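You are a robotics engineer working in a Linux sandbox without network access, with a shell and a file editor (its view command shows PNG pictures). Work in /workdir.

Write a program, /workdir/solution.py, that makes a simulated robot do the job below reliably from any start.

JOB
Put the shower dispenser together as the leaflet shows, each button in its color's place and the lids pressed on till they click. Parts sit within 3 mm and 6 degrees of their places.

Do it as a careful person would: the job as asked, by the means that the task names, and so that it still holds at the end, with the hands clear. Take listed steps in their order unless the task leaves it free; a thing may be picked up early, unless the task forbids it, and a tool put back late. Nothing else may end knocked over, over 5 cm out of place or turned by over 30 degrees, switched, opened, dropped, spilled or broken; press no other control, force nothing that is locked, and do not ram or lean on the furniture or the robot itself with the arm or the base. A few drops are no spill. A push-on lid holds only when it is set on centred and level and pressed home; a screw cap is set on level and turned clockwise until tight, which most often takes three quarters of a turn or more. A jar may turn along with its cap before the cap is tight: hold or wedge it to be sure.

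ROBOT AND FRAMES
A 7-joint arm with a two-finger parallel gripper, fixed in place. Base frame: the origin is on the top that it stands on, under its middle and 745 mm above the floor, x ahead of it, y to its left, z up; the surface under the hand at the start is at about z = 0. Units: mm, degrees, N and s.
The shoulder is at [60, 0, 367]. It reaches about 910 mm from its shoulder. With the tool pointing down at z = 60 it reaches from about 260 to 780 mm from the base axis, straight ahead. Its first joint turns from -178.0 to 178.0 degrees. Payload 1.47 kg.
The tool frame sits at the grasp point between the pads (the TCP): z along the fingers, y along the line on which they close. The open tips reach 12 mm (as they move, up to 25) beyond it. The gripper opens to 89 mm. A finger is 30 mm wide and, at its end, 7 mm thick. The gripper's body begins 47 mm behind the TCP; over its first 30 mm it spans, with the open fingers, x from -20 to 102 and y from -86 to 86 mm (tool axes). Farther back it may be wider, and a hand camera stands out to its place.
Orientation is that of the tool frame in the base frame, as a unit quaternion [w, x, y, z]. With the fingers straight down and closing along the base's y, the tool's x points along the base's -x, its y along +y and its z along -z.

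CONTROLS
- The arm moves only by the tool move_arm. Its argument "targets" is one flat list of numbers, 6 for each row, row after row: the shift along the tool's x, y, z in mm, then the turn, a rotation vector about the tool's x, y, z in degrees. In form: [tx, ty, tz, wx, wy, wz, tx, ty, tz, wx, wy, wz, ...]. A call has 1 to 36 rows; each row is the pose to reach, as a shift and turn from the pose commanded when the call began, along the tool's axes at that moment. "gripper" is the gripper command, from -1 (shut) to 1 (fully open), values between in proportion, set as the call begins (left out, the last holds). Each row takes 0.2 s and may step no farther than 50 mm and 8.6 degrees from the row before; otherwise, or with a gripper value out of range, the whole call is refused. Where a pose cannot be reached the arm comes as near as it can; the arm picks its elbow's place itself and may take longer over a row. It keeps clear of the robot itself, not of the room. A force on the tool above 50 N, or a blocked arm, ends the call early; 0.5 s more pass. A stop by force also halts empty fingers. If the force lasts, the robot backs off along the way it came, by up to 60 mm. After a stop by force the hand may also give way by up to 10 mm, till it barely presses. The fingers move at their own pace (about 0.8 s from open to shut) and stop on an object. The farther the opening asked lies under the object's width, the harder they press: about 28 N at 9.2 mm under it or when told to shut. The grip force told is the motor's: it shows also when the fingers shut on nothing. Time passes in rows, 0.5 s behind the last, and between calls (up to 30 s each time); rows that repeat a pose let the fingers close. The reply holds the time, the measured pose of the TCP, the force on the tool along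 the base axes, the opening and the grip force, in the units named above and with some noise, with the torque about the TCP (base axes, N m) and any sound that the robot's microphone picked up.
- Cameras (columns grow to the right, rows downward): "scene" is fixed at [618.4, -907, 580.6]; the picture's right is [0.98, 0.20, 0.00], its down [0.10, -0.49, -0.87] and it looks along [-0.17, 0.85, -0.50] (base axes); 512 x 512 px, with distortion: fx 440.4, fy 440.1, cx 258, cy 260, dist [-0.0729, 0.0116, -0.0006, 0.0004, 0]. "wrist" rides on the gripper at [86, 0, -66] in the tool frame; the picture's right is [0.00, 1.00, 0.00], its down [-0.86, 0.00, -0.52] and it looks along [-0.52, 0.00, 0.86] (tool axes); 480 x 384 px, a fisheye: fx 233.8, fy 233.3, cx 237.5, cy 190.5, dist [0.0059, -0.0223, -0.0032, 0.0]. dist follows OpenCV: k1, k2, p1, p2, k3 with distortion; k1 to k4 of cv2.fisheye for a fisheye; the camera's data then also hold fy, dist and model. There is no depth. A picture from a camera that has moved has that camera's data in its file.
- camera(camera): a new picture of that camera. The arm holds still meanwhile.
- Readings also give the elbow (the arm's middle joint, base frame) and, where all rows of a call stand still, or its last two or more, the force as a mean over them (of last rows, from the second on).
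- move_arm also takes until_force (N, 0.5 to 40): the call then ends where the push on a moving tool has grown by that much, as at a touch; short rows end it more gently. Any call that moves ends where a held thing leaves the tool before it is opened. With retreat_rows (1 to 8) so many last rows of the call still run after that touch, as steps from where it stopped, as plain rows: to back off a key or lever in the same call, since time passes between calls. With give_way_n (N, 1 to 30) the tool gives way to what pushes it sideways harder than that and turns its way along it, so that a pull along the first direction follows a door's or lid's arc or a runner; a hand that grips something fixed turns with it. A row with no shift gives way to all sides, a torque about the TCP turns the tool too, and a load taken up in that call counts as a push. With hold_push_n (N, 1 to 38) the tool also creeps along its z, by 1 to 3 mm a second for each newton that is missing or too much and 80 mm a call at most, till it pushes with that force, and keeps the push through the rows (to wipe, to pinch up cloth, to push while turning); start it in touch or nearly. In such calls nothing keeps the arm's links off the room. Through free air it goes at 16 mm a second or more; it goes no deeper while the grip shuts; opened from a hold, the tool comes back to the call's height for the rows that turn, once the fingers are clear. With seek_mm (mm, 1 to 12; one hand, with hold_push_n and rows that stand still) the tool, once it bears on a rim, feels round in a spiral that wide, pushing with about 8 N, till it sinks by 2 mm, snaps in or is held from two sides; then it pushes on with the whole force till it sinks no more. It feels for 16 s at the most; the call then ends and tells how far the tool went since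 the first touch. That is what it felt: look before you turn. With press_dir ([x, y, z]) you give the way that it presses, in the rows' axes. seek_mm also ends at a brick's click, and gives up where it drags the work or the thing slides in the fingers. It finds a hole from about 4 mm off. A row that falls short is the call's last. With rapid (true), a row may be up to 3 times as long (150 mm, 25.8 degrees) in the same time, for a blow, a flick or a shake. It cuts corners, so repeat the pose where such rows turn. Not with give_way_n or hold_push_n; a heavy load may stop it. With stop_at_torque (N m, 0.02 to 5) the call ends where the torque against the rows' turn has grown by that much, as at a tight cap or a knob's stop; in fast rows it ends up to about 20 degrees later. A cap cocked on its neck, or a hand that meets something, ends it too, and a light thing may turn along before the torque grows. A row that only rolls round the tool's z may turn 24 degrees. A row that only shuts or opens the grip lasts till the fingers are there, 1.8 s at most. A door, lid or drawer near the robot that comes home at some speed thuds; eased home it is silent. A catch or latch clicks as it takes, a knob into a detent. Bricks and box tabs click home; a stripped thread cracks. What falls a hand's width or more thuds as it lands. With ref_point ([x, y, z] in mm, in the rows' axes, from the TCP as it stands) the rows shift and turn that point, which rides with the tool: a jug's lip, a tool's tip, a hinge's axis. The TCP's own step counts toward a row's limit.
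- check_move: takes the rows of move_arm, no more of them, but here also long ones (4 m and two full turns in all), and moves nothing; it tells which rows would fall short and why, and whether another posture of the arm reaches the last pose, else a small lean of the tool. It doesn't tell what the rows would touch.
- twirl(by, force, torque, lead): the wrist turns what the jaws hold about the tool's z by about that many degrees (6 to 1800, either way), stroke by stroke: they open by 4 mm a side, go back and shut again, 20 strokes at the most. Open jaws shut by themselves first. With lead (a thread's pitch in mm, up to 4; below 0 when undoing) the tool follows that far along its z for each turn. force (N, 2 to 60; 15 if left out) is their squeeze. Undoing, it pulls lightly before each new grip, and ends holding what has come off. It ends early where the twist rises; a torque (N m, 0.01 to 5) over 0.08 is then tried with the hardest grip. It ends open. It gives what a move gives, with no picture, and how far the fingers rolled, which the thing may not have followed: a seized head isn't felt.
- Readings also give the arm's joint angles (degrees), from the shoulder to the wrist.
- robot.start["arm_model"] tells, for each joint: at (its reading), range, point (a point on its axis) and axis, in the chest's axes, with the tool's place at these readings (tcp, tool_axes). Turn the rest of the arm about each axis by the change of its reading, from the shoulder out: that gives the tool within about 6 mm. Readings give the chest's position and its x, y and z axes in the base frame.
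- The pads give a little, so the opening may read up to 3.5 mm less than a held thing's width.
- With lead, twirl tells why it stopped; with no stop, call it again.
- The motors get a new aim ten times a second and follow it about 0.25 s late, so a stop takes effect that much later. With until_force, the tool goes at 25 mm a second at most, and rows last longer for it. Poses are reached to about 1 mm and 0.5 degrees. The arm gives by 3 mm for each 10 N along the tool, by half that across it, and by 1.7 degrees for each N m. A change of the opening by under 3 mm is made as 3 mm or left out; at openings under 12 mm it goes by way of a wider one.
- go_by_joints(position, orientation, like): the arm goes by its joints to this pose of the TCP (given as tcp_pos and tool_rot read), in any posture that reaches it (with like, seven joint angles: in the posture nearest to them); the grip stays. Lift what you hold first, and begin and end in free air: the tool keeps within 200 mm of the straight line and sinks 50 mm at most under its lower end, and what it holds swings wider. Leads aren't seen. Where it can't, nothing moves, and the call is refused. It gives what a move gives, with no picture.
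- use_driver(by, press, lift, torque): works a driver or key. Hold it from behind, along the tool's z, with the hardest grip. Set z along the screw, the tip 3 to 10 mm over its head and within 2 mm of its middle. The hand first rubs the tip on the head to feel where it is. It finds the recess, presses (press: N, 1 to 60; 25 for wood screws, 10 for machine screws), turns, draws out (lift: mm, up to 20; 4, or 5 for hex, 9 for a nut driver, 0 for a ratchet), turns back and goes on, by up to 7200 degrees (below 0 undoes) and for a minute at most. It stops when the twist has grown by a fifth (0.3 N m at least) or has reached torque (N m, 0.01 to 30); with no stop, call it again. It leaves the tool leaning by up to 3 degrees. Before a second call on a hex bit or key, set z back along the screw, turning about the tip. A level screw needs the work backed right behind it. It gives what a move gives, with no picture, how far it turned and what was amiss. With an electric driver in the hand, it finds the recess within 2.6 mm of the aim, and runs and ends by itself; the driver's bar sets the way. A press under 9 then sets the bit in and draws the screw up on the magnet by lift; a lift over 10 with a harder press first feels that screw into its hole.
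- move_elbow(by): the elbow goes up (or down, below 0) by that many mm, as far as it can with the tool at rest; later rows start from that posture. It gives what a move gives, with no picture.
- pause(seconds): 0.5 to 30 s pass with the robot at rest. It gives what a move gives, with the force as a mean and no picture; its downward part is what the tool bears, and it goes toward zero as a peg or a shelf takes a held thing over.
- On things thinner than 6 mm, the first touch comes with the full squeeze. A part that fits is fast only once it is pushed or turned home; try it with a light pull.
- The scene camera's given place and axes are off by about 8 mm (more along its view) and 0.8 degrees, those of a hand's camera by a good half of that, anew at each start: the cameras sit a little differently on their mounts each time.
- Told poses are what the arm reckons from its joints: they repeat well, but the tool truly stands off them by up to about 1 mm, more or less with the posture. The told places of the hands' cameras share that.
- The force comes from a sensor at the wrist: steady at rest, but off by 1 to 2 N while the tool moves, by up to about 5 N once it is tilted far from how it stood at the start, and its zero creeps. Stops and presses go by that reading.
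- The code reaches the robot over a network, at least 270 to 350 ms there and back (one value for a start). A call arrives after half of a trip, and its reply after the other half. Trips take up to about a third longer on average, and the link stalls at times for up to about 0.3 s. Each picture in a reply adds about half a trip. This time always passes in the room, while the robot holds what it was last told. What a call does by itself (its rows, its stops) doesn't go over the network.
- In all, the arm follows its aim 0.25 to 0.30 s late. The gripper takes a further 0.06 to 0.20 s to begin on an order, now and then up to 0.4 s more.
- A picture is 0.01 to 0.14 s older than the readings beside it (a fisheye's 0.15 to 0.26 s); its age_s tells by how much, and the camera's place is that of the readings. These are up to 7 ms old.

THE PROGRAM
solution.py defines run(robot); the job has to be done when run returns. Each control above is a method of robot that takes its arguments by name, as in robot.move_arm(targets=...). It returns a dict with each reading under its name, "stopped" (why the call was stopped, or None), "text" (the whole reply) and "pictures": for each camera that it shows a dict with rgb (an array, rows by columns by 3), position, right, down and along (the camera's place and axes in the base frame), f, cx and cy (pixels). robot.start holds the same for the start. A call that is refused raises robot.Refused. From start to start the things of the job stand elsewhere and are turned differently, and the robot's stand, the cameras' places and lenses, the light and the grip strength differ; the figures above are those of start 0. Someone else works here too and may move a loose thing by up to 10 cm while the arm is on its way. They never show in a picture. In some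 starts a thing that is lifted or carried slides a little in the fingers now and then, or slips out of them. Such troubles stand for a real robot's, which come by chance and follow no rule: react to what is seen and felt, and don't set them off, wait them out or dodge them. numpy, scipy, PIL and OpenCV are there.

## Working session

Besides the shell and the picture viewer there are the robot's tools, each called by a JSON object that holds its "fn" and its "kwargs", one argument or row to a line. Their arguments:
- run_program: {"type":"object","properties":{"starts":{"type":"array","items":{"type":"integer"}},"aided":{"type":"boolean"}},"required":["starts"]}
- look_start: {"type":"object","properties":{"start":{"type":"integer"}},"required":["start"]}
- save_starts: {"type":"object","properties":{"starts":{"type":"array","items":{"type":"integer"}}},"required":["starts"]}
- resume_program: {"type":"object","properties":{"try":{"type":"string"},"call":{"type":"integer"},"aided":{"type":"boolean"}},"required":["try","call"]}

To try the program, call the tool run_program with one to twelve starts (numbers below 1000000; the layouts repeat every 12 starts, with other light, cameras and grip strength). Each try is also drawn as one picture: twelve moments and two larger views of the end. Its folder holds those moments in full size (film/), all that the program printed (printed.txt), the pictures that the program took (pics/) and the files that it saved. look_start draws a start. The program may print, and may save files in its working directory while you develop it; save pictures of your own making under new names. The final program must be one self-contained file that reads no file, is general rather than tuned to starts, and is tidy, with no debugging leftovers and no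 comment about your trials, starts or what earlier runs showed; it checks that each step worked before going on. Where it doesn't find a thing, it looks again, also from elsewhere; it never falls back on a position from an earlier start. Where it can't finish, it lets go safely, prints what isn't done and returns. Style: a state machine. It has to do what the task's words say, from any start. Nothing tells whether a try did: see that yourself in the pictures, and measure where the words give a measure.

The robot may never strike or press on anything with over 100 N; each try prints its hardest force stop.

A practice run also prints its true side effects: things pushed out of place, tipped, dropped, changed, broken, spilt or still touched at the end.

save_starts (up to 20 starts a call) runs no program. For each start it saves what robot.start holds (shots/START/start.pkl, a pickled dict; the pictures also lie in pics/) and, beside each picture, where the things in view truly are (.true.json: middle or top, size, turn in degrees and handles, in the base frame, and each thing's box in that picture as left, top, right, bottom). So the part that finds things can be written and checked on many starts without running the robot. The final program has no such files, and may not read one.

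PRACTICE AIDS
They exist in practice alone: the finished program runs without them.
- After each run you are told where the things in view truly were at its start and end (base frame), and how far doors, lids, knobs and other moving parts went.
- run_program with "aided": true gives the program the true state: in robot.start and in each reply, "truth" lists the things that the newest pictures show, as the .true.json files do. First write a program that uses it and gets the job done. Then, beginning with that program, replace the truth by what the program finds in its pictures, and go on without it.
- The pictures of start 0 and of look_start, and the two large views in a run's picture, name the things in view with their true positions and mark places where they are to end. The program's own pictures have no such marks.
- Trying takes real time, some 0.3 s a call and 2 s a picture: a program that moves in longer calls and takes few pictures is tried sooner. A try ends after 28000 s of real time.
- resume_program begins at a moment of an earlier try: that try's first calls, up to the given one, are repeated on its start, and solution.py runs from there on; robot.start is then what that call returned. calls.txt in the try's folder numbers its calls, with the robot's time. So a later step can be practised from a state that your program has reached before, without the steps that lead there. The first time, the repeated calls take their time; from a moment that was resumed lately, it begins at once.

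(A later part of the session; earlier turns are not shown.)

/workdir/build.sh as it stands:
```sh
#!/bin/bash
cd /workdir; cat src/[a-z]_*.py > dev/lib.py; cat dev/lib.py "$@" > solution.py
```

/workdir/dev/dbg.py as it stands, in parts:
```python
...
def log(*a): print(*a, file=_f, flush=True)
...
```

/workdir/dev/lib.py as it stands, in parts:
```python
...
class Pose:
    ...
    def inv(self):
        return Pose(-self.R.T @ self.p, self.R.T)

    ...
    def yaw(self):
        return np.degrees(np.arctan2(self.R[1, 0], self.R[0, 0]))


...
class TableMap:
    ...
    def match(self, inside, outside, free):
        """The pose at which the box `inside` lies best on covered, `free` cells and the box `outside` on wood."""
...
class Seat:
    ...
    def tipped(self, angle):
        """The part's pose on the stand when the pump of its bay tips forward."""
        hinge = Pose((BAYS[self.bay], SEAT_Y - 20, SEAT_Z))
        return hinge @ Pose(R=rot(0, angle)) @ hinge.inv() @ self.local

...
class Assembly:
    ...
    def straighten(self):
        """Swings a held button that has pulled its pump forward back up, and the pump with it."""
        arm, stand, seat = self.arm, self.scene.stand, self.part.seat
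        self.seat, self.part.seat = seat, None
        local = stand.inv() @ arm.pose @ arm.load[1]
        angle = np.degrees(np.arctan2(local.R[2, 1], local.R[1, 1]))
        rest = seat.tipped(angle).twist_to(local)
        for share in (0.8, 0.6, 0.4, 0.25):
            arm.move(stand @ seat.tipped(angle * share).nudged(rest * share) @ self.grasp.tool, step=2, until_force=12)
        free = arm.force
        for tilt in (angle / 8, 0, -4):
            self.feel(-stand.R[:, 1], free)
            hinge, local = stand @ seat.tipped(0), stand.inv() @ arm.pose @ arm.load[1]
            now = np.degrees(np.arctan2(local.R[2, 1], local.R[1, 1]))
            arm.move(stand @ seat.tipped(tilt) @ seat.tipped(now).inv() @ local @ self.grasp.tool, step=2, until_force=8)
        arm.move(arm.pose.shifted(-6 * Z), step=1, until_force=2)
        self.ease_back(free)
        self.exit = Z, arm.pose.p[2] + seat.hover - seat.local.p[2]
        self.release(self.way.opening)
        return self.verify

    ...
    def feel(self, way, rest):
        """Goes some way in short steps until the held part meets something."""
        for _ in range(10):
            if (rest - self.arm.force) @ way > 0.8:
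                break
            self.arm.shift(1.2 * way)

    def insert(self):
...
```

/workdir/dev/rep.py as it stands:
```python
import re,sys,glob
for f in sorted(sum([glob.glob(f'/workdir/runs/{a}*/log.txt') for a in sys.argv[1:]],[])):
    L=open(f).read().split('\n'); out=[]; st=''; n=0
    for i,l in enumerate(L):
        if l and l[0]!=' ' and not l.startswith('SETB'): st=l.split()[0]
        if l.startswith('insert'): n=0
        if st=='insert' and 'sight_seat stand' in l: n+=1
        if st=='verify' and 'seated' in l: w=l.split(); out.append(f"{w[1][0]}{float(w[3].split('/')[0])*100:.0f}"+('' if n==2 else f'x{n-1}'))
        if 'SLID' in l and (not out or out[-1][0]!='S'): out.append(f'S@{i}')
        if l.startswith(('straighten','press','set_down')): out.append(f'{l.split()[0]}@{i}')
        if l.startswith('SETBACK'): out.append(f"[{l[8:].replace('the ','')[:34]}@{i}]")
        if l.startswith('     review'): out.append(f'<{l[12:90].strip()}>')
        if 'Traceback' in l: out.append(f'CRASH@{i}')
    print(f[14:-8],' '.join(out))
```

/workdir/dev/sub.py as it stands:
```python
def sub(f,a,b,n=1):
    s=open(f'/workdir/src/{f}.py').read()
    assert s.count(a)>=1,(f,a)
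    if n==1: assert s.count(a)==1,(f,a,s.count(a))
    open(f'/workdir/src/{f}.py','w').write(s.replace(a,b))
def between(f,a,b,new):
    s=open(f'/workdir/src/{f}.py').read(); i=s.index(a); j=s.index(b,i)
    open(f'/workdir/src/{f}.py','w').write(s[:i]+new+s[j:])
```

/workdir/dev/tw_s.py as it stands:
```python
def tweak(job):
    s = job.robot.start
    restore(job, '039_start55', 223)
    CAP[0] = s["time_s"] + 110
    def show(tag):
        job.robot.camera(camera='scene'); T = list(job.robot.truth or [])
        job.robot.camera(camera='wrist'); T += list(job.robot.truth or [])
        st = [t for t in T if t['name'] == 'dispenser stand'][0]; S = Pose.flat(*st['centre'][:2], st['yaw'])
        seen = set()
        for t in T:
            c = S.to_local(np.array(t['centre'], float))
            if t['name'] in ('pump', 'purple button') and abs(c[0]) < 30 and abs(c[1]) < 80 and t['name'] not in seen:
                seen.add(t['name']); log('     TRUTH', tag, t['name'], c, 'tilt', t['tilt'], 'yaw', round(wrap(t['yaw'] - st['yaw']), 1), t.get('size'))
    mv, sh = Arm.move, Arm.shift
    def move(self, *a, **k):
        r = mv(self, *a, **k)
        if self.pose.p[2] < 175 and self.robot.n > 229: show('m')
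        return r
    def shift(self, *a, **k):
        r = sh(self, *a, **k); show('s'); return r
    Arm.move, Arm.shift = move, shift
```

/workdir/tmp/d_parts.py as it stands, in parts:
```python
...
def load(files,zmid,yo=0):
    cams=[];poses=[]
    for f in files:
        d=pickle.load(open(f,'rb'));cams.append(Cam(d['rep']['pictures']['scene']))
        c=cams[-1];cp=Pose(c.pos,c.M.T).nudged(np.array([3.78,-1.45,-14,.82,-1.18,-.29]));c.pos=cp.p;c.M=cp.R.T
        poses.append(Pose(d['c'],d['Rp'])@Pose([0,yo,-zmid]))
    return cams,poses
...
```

{"fn": "resume_program", "kwargs": {
  "try": "039_start55",
  "call": 223,
  "aided": true
}}

```text
start 55: the program ran to its end; ended at 498 s after 110 calls; force stops 0; side effects: soap button2 is still touched; picture: runs/042_start55/film.png
truly, at the start (base frame, mm): dispenser stand middle [199.0, 452.0, 61.0], turned -96.0 degrees; pump middle [213.0, 616.0, 21.0], turned -87.0 degrees; orange button middle [334.0, 759.0, 15.0], turned -49.0 degrees; soap chamber middle [279.0, 242.0, 45.0], turned 90.0 degrees; pump middle [316.0, 687.0, 21.0], turned -93.0 degrees; purple button middle [368.0, 420.0, 15.0], turned -9.0 degrees; soap chamber middle [429.0, 272.0, 45.0], turned 101.0 degrees; pump middle [350.0, 531.0, 21.0], turned -179.0 degrees; green button middle [328.0, 606.0, 15.0], turned -22.0 degrees; soap chamber middle [472.0, 59.0, 45.0], turned -47.0 degrees; chamber lid middle [383.0, 169.0, 11.0], turned -162.0 degrees; chamber lid middle [175.0, 130.0, 11.0], turned -22.0 degrees; chamber lid middle [361.0, 58.0, 11.0], turned -98.0 degrees
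truly, at the end (base frame, mm): dispenser stand middle [199.0, 452.0, 61.0], turned -96.0 degrees; pump middle [205.0, 530.0, 71.0], turned -96.0 degrees; orange button middle [334.0, 759.0, 15.0], turned -49.0 degrees; soap chamber middle [279.0, 242.0, 45.0], turned 90.0 degrees; pump middle [189.0, 375.0, 71.0], turned -95.0 degrees; purple button middle [165.0, 455.0, 73.0], turned -96.0 degrees; soap chamber middle [429.0, 272.0, 45.0], turned 101.0 degrees; pump middle [198.0, 452.0, 71.0], turned -96.0 degrees; green button middle [155.0, 377.0, 96.0], turned -96.0 degrees; soap chamber middle [472.0, 59.0, 45.0], turned -47.0 degrees; chamber lid middle [383.0, 169.0, 11.0], turned -162.0 degrees; chamber lid middle [175.0, 130.0, 11.0], turned -22.0 degrees; chamber lid middle [361.0, 58.0, 11.0], turned -98.0 degrees
CAPPED
```

```bash
cd /workdir && cat > dev/t71.py <<'E'
import sys,re
out=[]
for l in open(f'/workdir/runs/{sys.argv[1]}/log.txt'):
    l=l.rstrip()
    if 'TRUTH' in l: out[-1]+='  | '+re.sub(r' yaw.*','',l.split('TRUTH')[1][3:]).replace('purple ','').replace('green ','').replace('orange ','')
    elif re.match(r'\s+#\d+ \d+s move_arm',l) or re.match(r'\w',l) or 'locate' in l or 'seated' in l: out.append(re.sub(r' move_arm|stopped in row.*|w\d+\.\d','',l)[:95])
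print('\n'.join(out[int(sys.argv[2]):int(sys.argv[3])]))
E
python3 dev/t71.py 042_start55 0 45
```

```text
choose t=0
pick t=392 button middle button
   #225 393s {'gripper': 0.34983127109111356} -> [145.2 457.1 167.8] F[0.7 0.7 1. ] 
     locate button agree 0.79/57 at [168.1 455.1  37.7] rot [42.3 -0.2] yaw -95.6
   #228 396s  -> [144.5 457.6  99.9] F[0.7 0.7 1. ] 
     locate button agree 0.71/85 at [168. 455.  38.] rot [41.6 -0.6] yaw -96.0
   #230 397s  -> [145.  457.5  92.8] F[1.  0.7 1.3]   | button [  0.3 -41.2  48. ] tilt 43  | pump [  0.6 -15.   71. ] tilt 43
   #233 400s {'until_force': 7} -> [144.7 458.1  65.5] F[0.8 0.8 1.1]   | button [  0.3 -41.2  48. ] tilt 43  | pump [  0.6 -15.   71. ] tilt 43
   #236 404s {'gripper': -1.0} -> [144.7 458.   65.6] F[0.7 1.  1.3]   | button [  0.3 -41.2  48. ] tilt 43  | pump [  0.6 -15.   71. ] tilt 43
straighten t=404 button middle button
   #239 406s {'until_force': 12} -> [147.9 458.   72.4] F[0.5 0.7 0.7]   | button [ -0.8 -40.3  53. ] tilt 35  | pump [  0.2 -11.   70. ] tilt 33
   #242 409s {'until_force': 12} -> [150.3 457.2  77.6] F[0.5 0.5 0.3]   | button [  0.3 -41.2  57. ] tilt 27  | pump [-0.1 -9.1 71. ] tilt 26
   #245 412s {'until_force': 12} -> [153.8 456.5  83.8] F[0.  0.3 0.4]   | button [  0.2 -40.2  62. ] tilt 18  | pump [-0.3 -7.1 71. ] tilt 18
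   #248 415s {'until_force': 12} -> [158.9 456.   87.6] F[-0.2  0.   0.7]   | button [  1.  -38.1  66. ] tilt 12  | pump [ 0.4 -4.  72. ] tilt 13
   #251 417s  -> [157.1 456.1  87.6] F[0.  0.2 0.6]   | button [  0.1 -39.2  66. ] tilt 12  | pump [ 0.6 -6.  72. ] tilt 13
   #254 419s  -> [156.8 455.6  87.6] F[1.6 0.2 0.6]   | button [  1.1 -39.1  66. ] tilt 12  | pump [ 0.6 -6.  72. ] tilt 13
   #257 422s {'until_force': 8} -> [160.1 455.6  90.5] F[ 1.2 -0.4  0.3]   | button [  1.  -38.1  69. ] tilt 7  | pump [ 0.5 -5.  71. ] tilt 8
   #260 425s {'until_force': 8} -> [163.  455.3  93.1] F[0.1 0.  0. ]   | button [  0.9 -37.1  71. ] tilt 2  | pump [ 0.3 -3.  71. ] tilt 3
   #263 427s  -> [162.9 455.3  93.1] F[ 2.6 -0.4 -0.4]   | button [  0.9 -37.1  71. ] tilt 2  | pump [ 0.3 -3.  71. ] tilt 3
   #266 430s {'until_force': 8} -> [166.3 454.9  95. ] F[ 2.6 -0.5 -0.9]   | button [  0.8 -36.1  73. ] tilt 2  | pump [ 0.2 -2.  71. ] tilt 0
   #269 432s {'until_force': 2} -> [166.1 454.9  94.3] F[ 1.3 -0.3  0.3]    | button [  0.8 -36.1  72. ] tilt 2  | pump [ 0.3 -3.  71. ] tilt 2
ease_back t=432 button middle button
   #272 434s  -> [166.1 454.9  94.1] F[ 0.3 -0.3  0.2]   | button [  0.8 -36.1  72. ] tilt 3  | pump [ 0.3 -3.  71. ] tilt 2
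   #275 437s  -> [167.4 454.8  94.6] F[-0.9 -0.4  1.1]   | button [  0.7 -35.1  73. ] tilt 3  | pump [ 0.1 -1.  71. ] tilt 1
   #278 439s  -> [167.7 454.6  94.8] F[-2.8 -0.2  1.5]   | button [  0.6 -34.1  73. ] tilt 3  | pump [ 0.1 -1.  71. ] tilt 0
   #281 441s  -> [167.7 454.6  94.8] F[-2.8  0.   1.6]   | button [  0.6 -34.1  73. ] tilt 3  | pump [ 0.1 -1.  71. ] tilt 0
   #284 445s {'gripper': 0.34983127109111356} -> [167.7 454.5  94.8] F[-0.3 -0.2  0.1]   | button [  0.6 -34.1  73. ] tilt 0  | pump [ 0.1 -1.  71. ] tilt 0
   #287 447s  -> [167.2 454.5 172.6] F[-0.3 -0.2  0.2]   | button [  0.6 -34.1  73. ] tilt 0  | pump [ 0.1 -1.  71. ] tilt 0
verify t=447 button middle button
     seated button agree 0.89/85 at [164.8 455.   57.7] rot [-0.2  0.1] yaw -95.5
choose t=447 button middle button
examine t=447 button middle button
choose t=459 button middle button
pick t=464 button right button
   #297 466s {'gripper': 0.34983127109111356} -> [328.3 606.4 151.8] F[-0.1  0.4  0.5]   | button [  0.6 -34.1  73. ] tilt 0  | pump [ 0.1 -1.  71. ] tilt 0
     locate button agree 0.90/97 at [327.4 605.8   0.3] rot [0. 0.] yaw -21.8
   #302 470s  -> [326.9 606.2  67.2] F[0.  0.3 0.7]   | button [  0.6 -34.1  73. ] tilt 0  | pump [ 0.1 -1.  71. ] tilt 0
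     locate button agree 0.88/100 at [327.6 605.9   0.5] rot [0. 0.] yaw -21.8
   #306 472s  -> [327.3 605.8  61.1] F[0.6 0.3 0.6]   | button [  0.6 -34.1  73. ] tilt 0  | pump [ 0.1 -1.  71. ] tilt 0
   #309 475s {'until_force': 7} -> [328.  606.   33.2] F[0.  0.2 0.5]   | button [  0.6 -34.1  73. ] tilt 0  | pump [ 0.1 -1.  71. ] tilt 0
   #312 478s {'gripper': -1.0} -> [328.1 606.1  33.2] F[-0.1  0.3  0.5]   | button [  0.6 -34.1  73. ] tilt 0  | pump [ 0.1 -1.  71. ] tilt 0
   #315 481s  -> [327.6 606.3 152.2] F[0.  0.7 0.4]   | button [  0.6 -34.1  73. ] tilt 0  | pump [ 0.1 -1.  71. ] tilt 0
carry t=481 button right button
insert t=488 button right button
   #323 490s  -> [157.  376.9 123.7] F[0.2 0.2 0.5]   | button [  0.6 -34.1  73. ] tilt 0  | pump [ 0.1 -1.  71. ] tilt 0
```

```bash
cd /workdir && python3 - <<'E'
import sys; sys.path.insert(0,'dev')
from sub import *
sub('k_job', """        for tilt in (angle / 8, 0, -4):
            self.feel(-stand.R[:, 1], free)
            hinge, local = stand @ seat.tipped(0), stand.inv() @ arm.pose @ arm.load[1]
            now = np.degrees(np.arctan2(local.R[2, 1], local.R[1, 1]))
            arm.move(stand @ seat.tipped(tilt) @ seat.tipped(now).inv() @ local @ self.grasp.tool, step=2, until_force=8)
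""", """        swing = stand @ seat.tipped(-(0.25 * angle + 4) / 3) @ (stand @ seat.local).inv()
        for _ in range(3):
            self.feel(-stand.R[:, 1], free)
            arm.move(swing @ arm.pose, step=2, until_force=8)
""")
sub('k_job', '''back up, and the pump with it."""''', '''back up, and the pump with it.

        Near the end, the pump is kept against the front of its pocket so that its heel drops in."""''')
E
sed -i "s/'039_start55', 223/'039_start55', 258/; s/n > 229/n > 264/; s/+ 110/+ 75/" dev/tw_s.py; ./build.sh dev/dbg.py dev/tw_s.py
```

```text
(no output)
```

{"fn": "resume_program", "kwargs": {
  "try": "039_start55",
  "call": 258,
  "aided": true
}}

```text
start 55: the program ran to its end; ended at 519 s after 79 calls; force stops 0; side effects: none; picture: runs/043_start55/film.png
truly, at the start (base frame, mm): dispenser stand middle [199.0, 452.0, 61.0], turned -96.0 degrees; pump middle [213.0, 616.0, 21.0], turned -87.0 degrees; orange button middle [334.0, 759.0, 15.0], turned -49.0 degrees; soap chamber middle [279.0, 242.0, 45.0], turned 90.0 degrees; pump middle [316.0, 687.0, 21.0], turned -93.0 degrees; purple button middle [368.0, 420.0, 15.0], turned -9.0 degrees; soap chamber middle [429.0, 272.0, 45.0], turned 101.0 degrees; pump middle [350.0, 531.0, 21.0], turned -179.0 degrees; green button middle [328.0, 606.0, 15.0], turned -22.0 degrees; soap chamber middle [472.0, 59.0, 45.0], turned -47.0 degrees; chamber lid middle [383.0, 169.0, 11.0], turned -162.0 degrees; chamber lid middle [175.0, 130.0, 11.0], turned -22.0 degrees; chamber lid middle [361.0, 58.0, 11.0], turned -98.0 degrees
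truly, at the end (base frame, mm): dispenser stand middle [199.0, 452.0, 61.0], turned -96.0 degrees; pump middle [205.0, 530.0, 71.0], turned -96.0 degrees; orange button middle [334.0, 759.0, 15.0], turned -49.0 degrees; soap chamber middle [279.0, 242.0, 45.0], turned 90.0 degrees; pump middle [189.0, 375.0, 71.0], turned -95.0 degrees; purple button middle [165.0, 455.0, 73.0], turned -96.0 degrees; soap chamber middle [429.0, 272.0, 45.0], turned 101.0 degrees; pump middle [198.0, 452.0, 71.0], turned -96.0 degrees; green button middle [328.0, 606.0, 15.0], turned -22.0 degrees; soap chamber middle [472.0, 59.0, 45.0], turned -47.0 degrees; chamber lid middle [383.0, 169.0, 11.0], turned -162.0 degrees; chamber lid middle [175.0, 130.0, 11.0], turned -22.0 degrees; chamber lid middle [361.0, 58.0, 11.0], turned -98.0 degrees; leaflet middle [536.0, 735.0, 133.0], turned -94.0 degrees
CAPPED
```

```bash
cd /workdir && python3 dev/t71.py 043_start55 3 36
```

```text
     locate button agree 0.66/57 at [166.8 455.3  38.5] rot [38.8  0. ] yaw -95.1
   #263 451s  -> [144.3 457.4 101.4] F[1.  1.  1.3] 
     locate button agree 0.44/85 at [167.1 455.2  38.3] rot [38.4  0.2] yaw -95.3
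   #265 453s  -> [144.2 457.3  94.5] F[0.6 0.9 1. ]   | button [  0.3 -41.2  49. ] tilt 41  | pump [  0.5 -14.   71. ] tilt 41
   #268 456s {'until_force': 7} -> [145.8 457.2  65.3] F[0.8 0.9 1.2]   | button [  0.3 -41.2  49. ] tilt 41  | pump [  0.5 -14.   71. ] tilt 41
   #271 459s {'gripper': -1.0} -> [145.8 457.2  65.3] F[0.8 1.  1.5]   | button [  0.3 -41.2  49. ] tilt 41  | pump [  0.5 -14.   70. ] tilt 40
straighten t=459 button middle button
   #274 462s {'until_force': 12} -> [147.3 457.6  71.9] F[0.6 0.8 0.7]   | button [  0.3 -41.2  54. ] tilt 33  | pump [  0.2 -11.   70. ] tilt 33
   #277 465s {'until_force': 12} -> [151.  456.6  77. ] F[0.7 0.8 0.7]   | button [  0.2 -40.2  58. ] tilt 25  | pump [-0.2 -8.1 71. ] tilt 25
   #280 468s {'until_force': 12} -> [154.6 455.7  82. ] F[0.1 0.7 0.8]   | button [  1.1 -39.1  62. ] tilt 18  | pump [-0.4 -6.1 71. ] tilt 18
   #283 470s {'until_force': 12} -> [158.  455.7  85.8] F[-0.1  0.5  0.9]   | button [  0.9 -37.1  66. ] tilt 12  | pump [ 0.4 -4.  72. ] tilt 13
   #286 473s  -> [156.8 455.9  85.7] F[0.6 0.3 0.8]   | button [  0.1 -39.2  66. ] tilt 12  | pump [ 0.5 -5.  72. ] tilt 13
   #289 475s  -> [156.  456.   85.9] F[ 2.2 -0.1  1. ]   | button [  0.1 -39.2  66. ] tilt 13  | pump [ 0.6 -6.  72. ] tilt 13
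   #292 478s {'until_force': 8} -> [158.7 456.3  88.7] F[1.2 0.4 0.2]   | button [ -0.  -38.2  68. ] tilt 8  | pump [ 0.5 -5.  72. ] tilt 9
   #295 480s {'until_force': 8} -> [161.3 455.9  91. ] F[0.1 0.3 0.4]   | button [ -0.1 -37.2  70. ] tilt 3  | pump [ 0.3 -3.  71. ] tilt 5
   #298 482s  -> [161.4 455.3  90.9] F[1.6 0.5 0.3]   | button [  0.9 -37.1  70. ] tilt 3  | pump [ 0.4 -4.  71. ] tilt 5
   #301 485s {'until_force': 8} -> [164.5 455.3  93.7] F[ 2.4 -0.6 -0.4]   | button [  0.8 -36.1  73. ] tilt 2  | pump [ 0.2 -2.  71. ] tilt 0
   #304 487s {'until_force': 2} -> [164.4 455.6  92.6] F[ 1.2 -0.4  0.5]    | button [ -0.2 -36.2  72. ] tilt 2  | pump [ 0.3 -3.  71. ] tilt 3
ease_back t=487 button middle button
   #307 490s  -> [164.8 454.8  92.7] F[-0.3  0.1  0.5]   | button [  0.8 -36.1  72. ] tilt 2  | pump [ 0.2 -2.  71. ] tilt 2
   #310 492s  -> [165.5 455.4  92.5] F[-0.7 -0.2  1.1]   | button [  0.7 -35.1  72. ] tilt 2  | pump [ 0.2 -2.  71. ] tilt 2
   #313 494s  -> [166.2 455.3  93.1] F[-2.8  0.1  2.2]   | button [  0.6 -34.1  73. ] tilt 2  | pump [ 0.1 -1.  71. ] tilt 0
   #316 497s  -> [166.1 455.4  93. ] F[-2.1 -0.4  3.2]   | button [ -0.4 -34.2  73. ] tilt 2  | pump [ 0.1 -1.  71. ] tilt 0
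   #319 500s {'gripper': 0.34983127109111356} -> [166.  455.2  92.6] F[-0.5 -0.1  0.3]   | button [  0.6 -34.1  73. ] tilt 0  | pump [ 0.1 -1.  71. ] tilt 0
   #322 503s  -> [166. 455. 171.] F[-0.4  0.1  0.4]   | button [  0.6 -34.1  73. ] tilt 0  | pump [ 0.1 -1.  71. ] tilt 0
verify t=503 button middle button
     seated button agree 0.86/85 at [164.9 455.6  57.1] rot [-0.4  0. ] yaw -95.6
choose t=503 button middle button
examine t=503 button middle button
choose t=511 button middle button
pick t=514 button right button
   #332 515s {'gripper': 0.34983127109111356} -> [328.1 606.2 152.9] F[0.  0.8 0.5]   | button [  0.6 -34.1  73. ] tilt 0  | pump [ 0.1 -1.  71. ] tilt 0
     locate button agree 0.91/97 at [327.4 606.1   0.4] rot [0. 0.] yaw -21.7
```

```bash
cd /workdir && ./build.sh dev/dbg.py && rm -rf dev/src_044 && cp -r src dev/src_044
```

```text
(no output)
```

{"fn": "run_program", "kwargs": {
  "starts": [57,58,59,60,61,62]
}}

```text
start 57: the program ran to its end; ended at 1070 s after 627 calls; force stops 0; side effects: none; picture: runs/044_start57/film.png
truly, at the start (base frame, mm): dispenser stand middle [338.0, 213.0, 61.0], turned -86.0 degrees; pump middle [159.0, 208.0, 21.0], turned 11.0 degrees; soap chamber middle [540.0, 50.0, 45.0], turned -144.0 degrees; pump middle [45.0, 277.0, 21.0], turned 176.0 degrees; purple button middle [144.0, 287.0, 15.0], turned -11.0 degrees; soap chamber middle [575.0, 458.0, 45.0], turned -94.0 degrees; pump middle [-79.0, 288.0, 21.0], turned 171.0 degrees; green button middle [196.0, 370.0, 15.0], turned 79.0 degrees; soap chamber middle [534.0, 300.0, 45.0], turned -53.0 degrees; chamber lid middle [374.0, 414.0, 11.0], turned -8.0 degrees; chamber lid middle [718.0, 281.0, 11.0],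 turned -10.0 degrees; chamber lid middle [798.0, 388.0, 11.0], turned -35.0 degrees
truly, at the end (base frame, mm): dispenser stand middle [338.0, 213.0, 61.0], turned -86.0 degrees; pump middle [331.0, 291.0, 71.0], turned -86.0 degrees; orange button middle [297.0, 289.0, 72.0], turned -86.0 degrees; soap chamber middle [361.0, 137.0, 129.0], turned -86.0 degrees; pump middle [337.0, 214.0, 71.0], turned -86.0 degrees; purple button middle [303.0, 211.0, 72.0], turned -86.0 degrees; soap chamber middle [356.0, 215.0, 129.0], turned -85.0 degrees; pump middle [343.0, 136.0, 71.0], turned -86.0 degrees; green button middle [309.0, 133.0, 72.0], turned -86.0 degrees; soap chamber middle [350.0, 293.0, 129.0], turned -86.0 degrees; chamber lid middle [351.0, 214.0, 178.0], turned 95.0 degrees; chamber lid middle [356.0, 137.0, 178.0], turned 4.0 degrees; chamber lid middle [345.0, 292.0, 178.0], turned 94.0 degrees
The dispenser is put together.

start 58: the program ran to its end; ended at 1200 s after 671 calls; force stops 0; side effects: none; picture: runs/044_start58/film.png
truly, at the start (base frame, mm): dispenser stand middle [284.0, 245.0, 61.0], turned 2.0 degrees; pump middle [-112.0, 392.0, 21.0], turned -119.0 degrees; orange button middle [-99.0, 265.0, 15.0], turned -64.0 degrees; soap chamber middle [285.0, 408.0, 45.0], turned 151.0 degrees; pump middle [172.0, 373.0, 21.0], turned 155.0 degrees; purple button middle [340.0, 106.0, 15.0], turned 118.0 degrees; soap chamber middle [497.0, 280.0, 45.0], turned -154.0 degrees; pump middle [32.0, 295.0, 21.0], turned 55.0 degrees; soap chamber middle [583.0, 251.0, 45.0], turned 10.0 degrees; chamber lid middle [551.0, 460.0, 11.0], turned -75.0 degrees; chamber lid middle [736.0, 289.0, 11.0],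 turned 155.0 degrees; chamber lid middle [449.0, 447.0, 11.0], turned 108.0 degrees; leaflet middle [-34.0, 540.0, 133.0], turned 0.0 degrees
truly, at the end (base frame, mm): dispenser stand middle [284.0, 246.0, 61.0], turned 2.0 degrees; pump middle [206.0, 242.0, 71.0], turned 2.0 degrees; orange button middle [208.0, 208.0, 72.0], turned 2.0 degrees; soap chamber middle [362.0, 265.0, 129.0], turned 2.0 degrees; pump middle [362.0, 246.0, 71.0], turned 2.0 degrees; purple button middle [285.0, 211.0, 72.0], turned 2.0 degrees; soap chamber middle [284.0, 263.0, 129.0], turned 2.0 degrees; pump middle [284.0, 244.0, 71.0], turned 2.0 degrees; green button middle [364.0, 213.0, 72.0], turned 2.0 degrees; soap chamber middle [206.0, 260.0, 129.0], turned 2.0 degrees; chamber lid middle [284.0, 258.0, 178.0], turned -178.0 degrees; chamber lid middle [206.0, 256.0, 178.0], turned 91.0 degrees; chamber lid middle [362.0, 260.0, 178.0], turned -88.0 degrees
Setback: the pump is not where it was seen.
The dispenser is put together.

start 59: the program ran to its end; ended at 1203 s after 679 calls; force stops 0; side effects: none; picture: runs/044_start59/film.png
truly, at the start (base frame, mm): dispenser stand middle [34.0, 496.0, 61.0], turned -38.0 degrees; pump middle [-197.0, 21.0, 21.0], turned 151.0 degrees; orange button middle [-138.0, 309.0, 15.0], turned -15.0 degrees; soap chamber middle [38.0, 701.0, 45.0], turned -120.0 degrees; pump middle [-64.0, 252.0, 21.0], turned 167.0 degrees; purple button middle [-96.0, 419.0, 15.0], turned -33.0 degrees; soap chamber middle [448.0, 493.0, 45.0], turned -79.0 degrees; pump middle [-28.0, 363.0, 21.0], turned -121.0 degrees; green button middle [-262.0, 166.0, 15.0], turned -151.0 degrees; soap chamber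 middle [427.0, 604.0, 45.0], turned -102.0 degrees; chamber lid middle [243.0, 398.0, 11.0], turned -90.0 degrees; chamber lid middle [154.0, 640.0, 11.0], turned -84.0 degrees; chamber lid middle [241.0, 722.0, 11.0], turned -25.0 degrees
truly, at the end (base frame, mm): dispenser stand middle [34.0, 496.0, 61.0], turned -38.0 degrees; pump middle [95.0, 447.0, 71.0], turned -37.0 degrees; orange button middle [-49.0, 516.0, 72.0], turned -37.0 degrees; soap chamber middle [44.0, 509.0, 129.0], turned -38.0 degrees; pump middle [33.0, 494.0, 71.0], turned -38.0 degrees; purple button middle [13.0, 468.0, 72.0], turned -38.0 degrees; soap chamber middle [107.0, 462.0, 129.0], turned -37.0 degrees; pump middle [-29.0, 542.0, 71.0], turned -37.0 degrees; green button middle [74.0, 420.0, 72.0], turned -37.0 degrees; soap chamber middle [-18.0, 557.0, 129.0], turned -37.0 degrees; chamber lid middle [104.0, 458.0, 178.0], turned -37.0 degrees; chamber lid middle [41.0, 506.0, 178.0], turned 53.0 degrees; chamber lid middle [-20.0, 553.0, 178.0], turned 143.0 degrees
Setback: the pump is not where it was seen.
The dispenser is put together.

start 60: the program ran to its end; ended at 1067 s after 613 calls; force stops 0; side effects: none; picture: runs/044_start60/film.png
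truly, at the start (base frame, mm): dispenser stand middle [370.0, -154.0, 61.0], turned -135.0 degrees; pump middle [166.0, 87.0, 21.0], turned 149.0 degrees; orange button middle [184.0, 224.0, 15.0], turned -41.0 degrees; soap chamber middle [575.0, -181.0, 45.0], turned -52.0 degrees; pump middle [489.0, 175.0, 21.0], turned -90.0 degrees; purple button middle [541.0, -54.0, 15.0], turned -73.0 degrees; soap chamber middle [375.0, 34.0, 45.0], turned 143.0 degrees; pump middle [106.0, 272.0, 21.0], turned 122.0 degrees; green button middle [472.0, 70.0, 15.0], turned -26.0 degrees; soap chamber middle [782.0, -226.0, 45.0], turned 35.0 degrees; chamber lid middle [596.0, -329.0, 11.0], turned 35.0 degrees; chamber lid middle [757.0, -58.0, 11.0], turned 113.0 degrees; chamber lid middle [462.0, -289.0, 11.0], turned 172.0 degrees; leaflet middle [306.0, 442.0, 133.0], turned -46.0 degrees
truly, at the end (base frame, mm): dispenser stand middle [370.0, -154.0, 61.0], turned -135.0 degrees; pump middle [425.0, -97.0, 71.0], turned -135.0 degrees; orange button middle [401.0, -74.0, 72.0], turned -135.0 degrees; soap chamber middle [328.0, -221.0, 129.0], turned -135.0 degrees; pump middle [369.0, -152.0, 71.0], turned -135.0 degrees; purple button middle [346.0, -128.0, 72.0], turned -135.0 degrees; soap chamber middle [438.0, -111.0, 129.0], turned -135.0 degrees; pump middle [314.0, -207.0, 71.0], turned -135.0 degrees; green button middle [291.0, -183.0, 72.0], turned -135.0 degrees; soap chamber middle [383.0, -166.0, 129.0], turned -135.0 degrees; chamber lid middle [379.0, -162.0, 178.0], turned -45.0 degrees; chamber lid middle [324.0, -218.0, 178.0], turned -135.0 degrees; chamber lid middle [435.0, -108.0, 178.0], turned 45.0 degrees
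The dispenser is put together.

start 61: the program ran to its end; ended at 1047 s after 640 calls; force stops 0; side effects: none; picture: runs/044_start61/film.png
truly, at the start (base frame, mm): dispenser stand middle [351.0, 242.0, 61.0], turned 3.0 degrees; pump middle [376.0, 81.0, 21.0], turned 63.0 degrees; orange button middle [-25.0, 270.0, 15.0], turned 147.0 degrees; soap chamber middle [502.0, 438.0, 45.0], turned -139.0 degrees; pump middle [275.0, 375.0, 21.0], turned 68.0 degrees; purple button middle [-44.0, 391.0, 15.0], turned 151.0 degrees; soap chamber middle [716.0, 312.0, 45.0], turned -109.0 degrees; pump middle [91.0, 237.0, 21.0], turned 63.0 degrees; green button middle [38.0, 381.0, 15.0], turned -24.0 degrees; soap chamber middle [829.0, 157.0, 45.0], turned -127.0 degrees; chamber lid middle [572.0, 342.0, 11.0], turned -37.0 degrees; chamber lid middle [390.0, 410.0, 11.0], turned -142.0 degrees; chamber lid middle [494.0, 88.0, 11.0], turned -162.0 degrees
truly, at the end (base frame, mm): dispenser stand middle [351.0, 242.0, 61.0], turned 3.0 degrees; pump middle [351.0, 241.0, 71.0], turned 3.0 degrees; orange button middle [276.0, 202.0, 72.0], turned 3.0 degrees; soap chamber middle [350.0, 259.0, 129.0], turned 3.0 degrees; pump middle [429.0, 245.0, 71.0], turned 3.0 degrees; purple button middle [353.0, 207.0, 72.0], turned 3.0 degrees; soap chamber middle [428.0, 263.0, 129.0], turned 3.0 degrees; pump middle [273.0, 236.0, 71.0], turned 3.0 degrees; green button middle [431.0, 211.0, 72.0], turned 3.0 degrees; soap chamber middle [273.0, 255.0, 129.0], turned 3.0 degrees; chamber lid middle [428.0, 258.0, 178.0], turned -177.0 degrees; chamber lid middle [351.0, 254.0, 178.0], turned 3.0 degrees; chamber lid middle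 [273.0, 250.0, 178.0], turned -177.0 degrees
The dispenser is put together.

start 62: the program ran to its end; ended at 1058 s after 611 calls; force stops 0; side effects: none; picture: runs/044_start62/film.png
truly, at the start (base frame, mm): dispenser stand middle [289.0, -389.0, 61.0], turned -173.0 degrees; pump middle [76.0, -215.0, 21.0], turned -52.0 degrees; orange button middle [252.0, 33.0, 15.0], turned -93.0 degrees; soap chamber middle [332.0, -539.0, 45.0], turned -173.0 degrees; pump middle [221.0, -256.0, 21.0], turned 120.0 degrees; purple button middle [112.0, -365.0, 15.0], turned 88.0 degrees; soap chamber middle [383.0, -640.0, 45.0], turned -178.0 degrees; pump middle [203.0, -136.0, 21.0], turned 10.0 degrees; green button middle [183.0, -4.0, 15.0], turned -87.0 degrees; soap chamber middle [279.0, -767.0, 45.0], turned -27.0 degrees; chamber lid middle [-6.0, -394.0, 11.0], turned 164.0 degrees; chamber lid middle [216.0, -532.0, 11.0], turned -80.0 degrees; chamber lid middle [199.0, -691.0, 11.0], turned -3.0 degrees
truly, at the end (base frame, mm): dispenser stand middle [289.0, -389.0, 61.0], turned -173.0 degrees; pump middle [212.0, -397.0, 71.0], turned -173.0 degrees; orange button middle [363.0, -345.0, 72.0], turned -173.0 degrees; soap chamber middle [369.0, -397.0, 129.0], turned -173.0 degrees; pump middle [367.0, -378.0, 71.0], turned -173.0 degrees; purple button middle [285.0, -355.0, 72.0], turned -173.0 degrees; soap chamber middle [214.0, -416.0, 129.0], turned -172.0 degrees; pump middle [289.0, -388.0, 71.0], turned -173.0 degrees; green button middle [208.0, -364.0, 72.0], turned -173.0 degrees; soap chamber middle [292.0, -406.0, 129.0], turned -173.0 degrees; chamber lid middle [291.0, -401.0, 178.0], turned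 -172.0 degrees; chamber lid middle [369.0, -392.0, 178.0], turned 98.0 degrees; chamber lid middle [214.0, -411.0, 178.0], turned 98.0 degrees; leaflet middle [442.0, -2.0, 133.0], turned -93.0 degrees
The dispenser is put together.
```

```bash
cd /workdir && OMP_NUM_THREADS=1 python3 dev/rep.py 044 | cut -c1-260
```

```text
044_start57 set_down@62 p72 p79 p80 <xxx......... []> b84 b90x3 b95 <xxxxxx...... []> c84 c85 c83 <xxxxxxxxx... []> l81 l91 set_down@831 l90 <xxxxxxxxxxxx []>
044_start58 p81 [pump is not where it was seen@118] <..x......... []> p78 p77 <xxx......... []> b84 set_down@377 b90 b93 <xxxxxx...... []> S@558 c80 c74 c80 <xxxxxxxxx... []> l83 l72 set_down@875 l88 <xxxxxxxxxxxx []>
044_start59 p58 p62 [pump is not where it was seen@174] set_down@230 p72 <xxx......... []> b88 b94 b85 <xxxxxx...... []> c70 c77 c81 <xxxxxxxxx... []> l87 l90 set_down@886 l88 <xxxxxxxxxxxx []>
044_start60 set_down@67 p72 p61 set_down@210 S@248 p71 <xxx......... []> S@315 b79 b85 b95 <xxxxxx...... []> c78 c71 c74 <xxxxxxxxx... []> S@733 l88 l87 l87 <xxxxxxxxxxxx []>
044_start61 p73 p67 set_down@169 p69 <xxx......... []> b59x4 b86 S@458 b91 <xxxxxx...... []> c79 c81 S@657 c85 <xxxxxxxxx... []> l72 l68 l71 <xxxxxxxxxxxx []>
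044_start62 p55 p61 p69 <xxx......... []> b78 b86 b94 <xxxxxx...... []> c67 c76 c90 <xxxxxxxxx... []> l88 l85 l88 <xxxxxxxxxxxx []>
```

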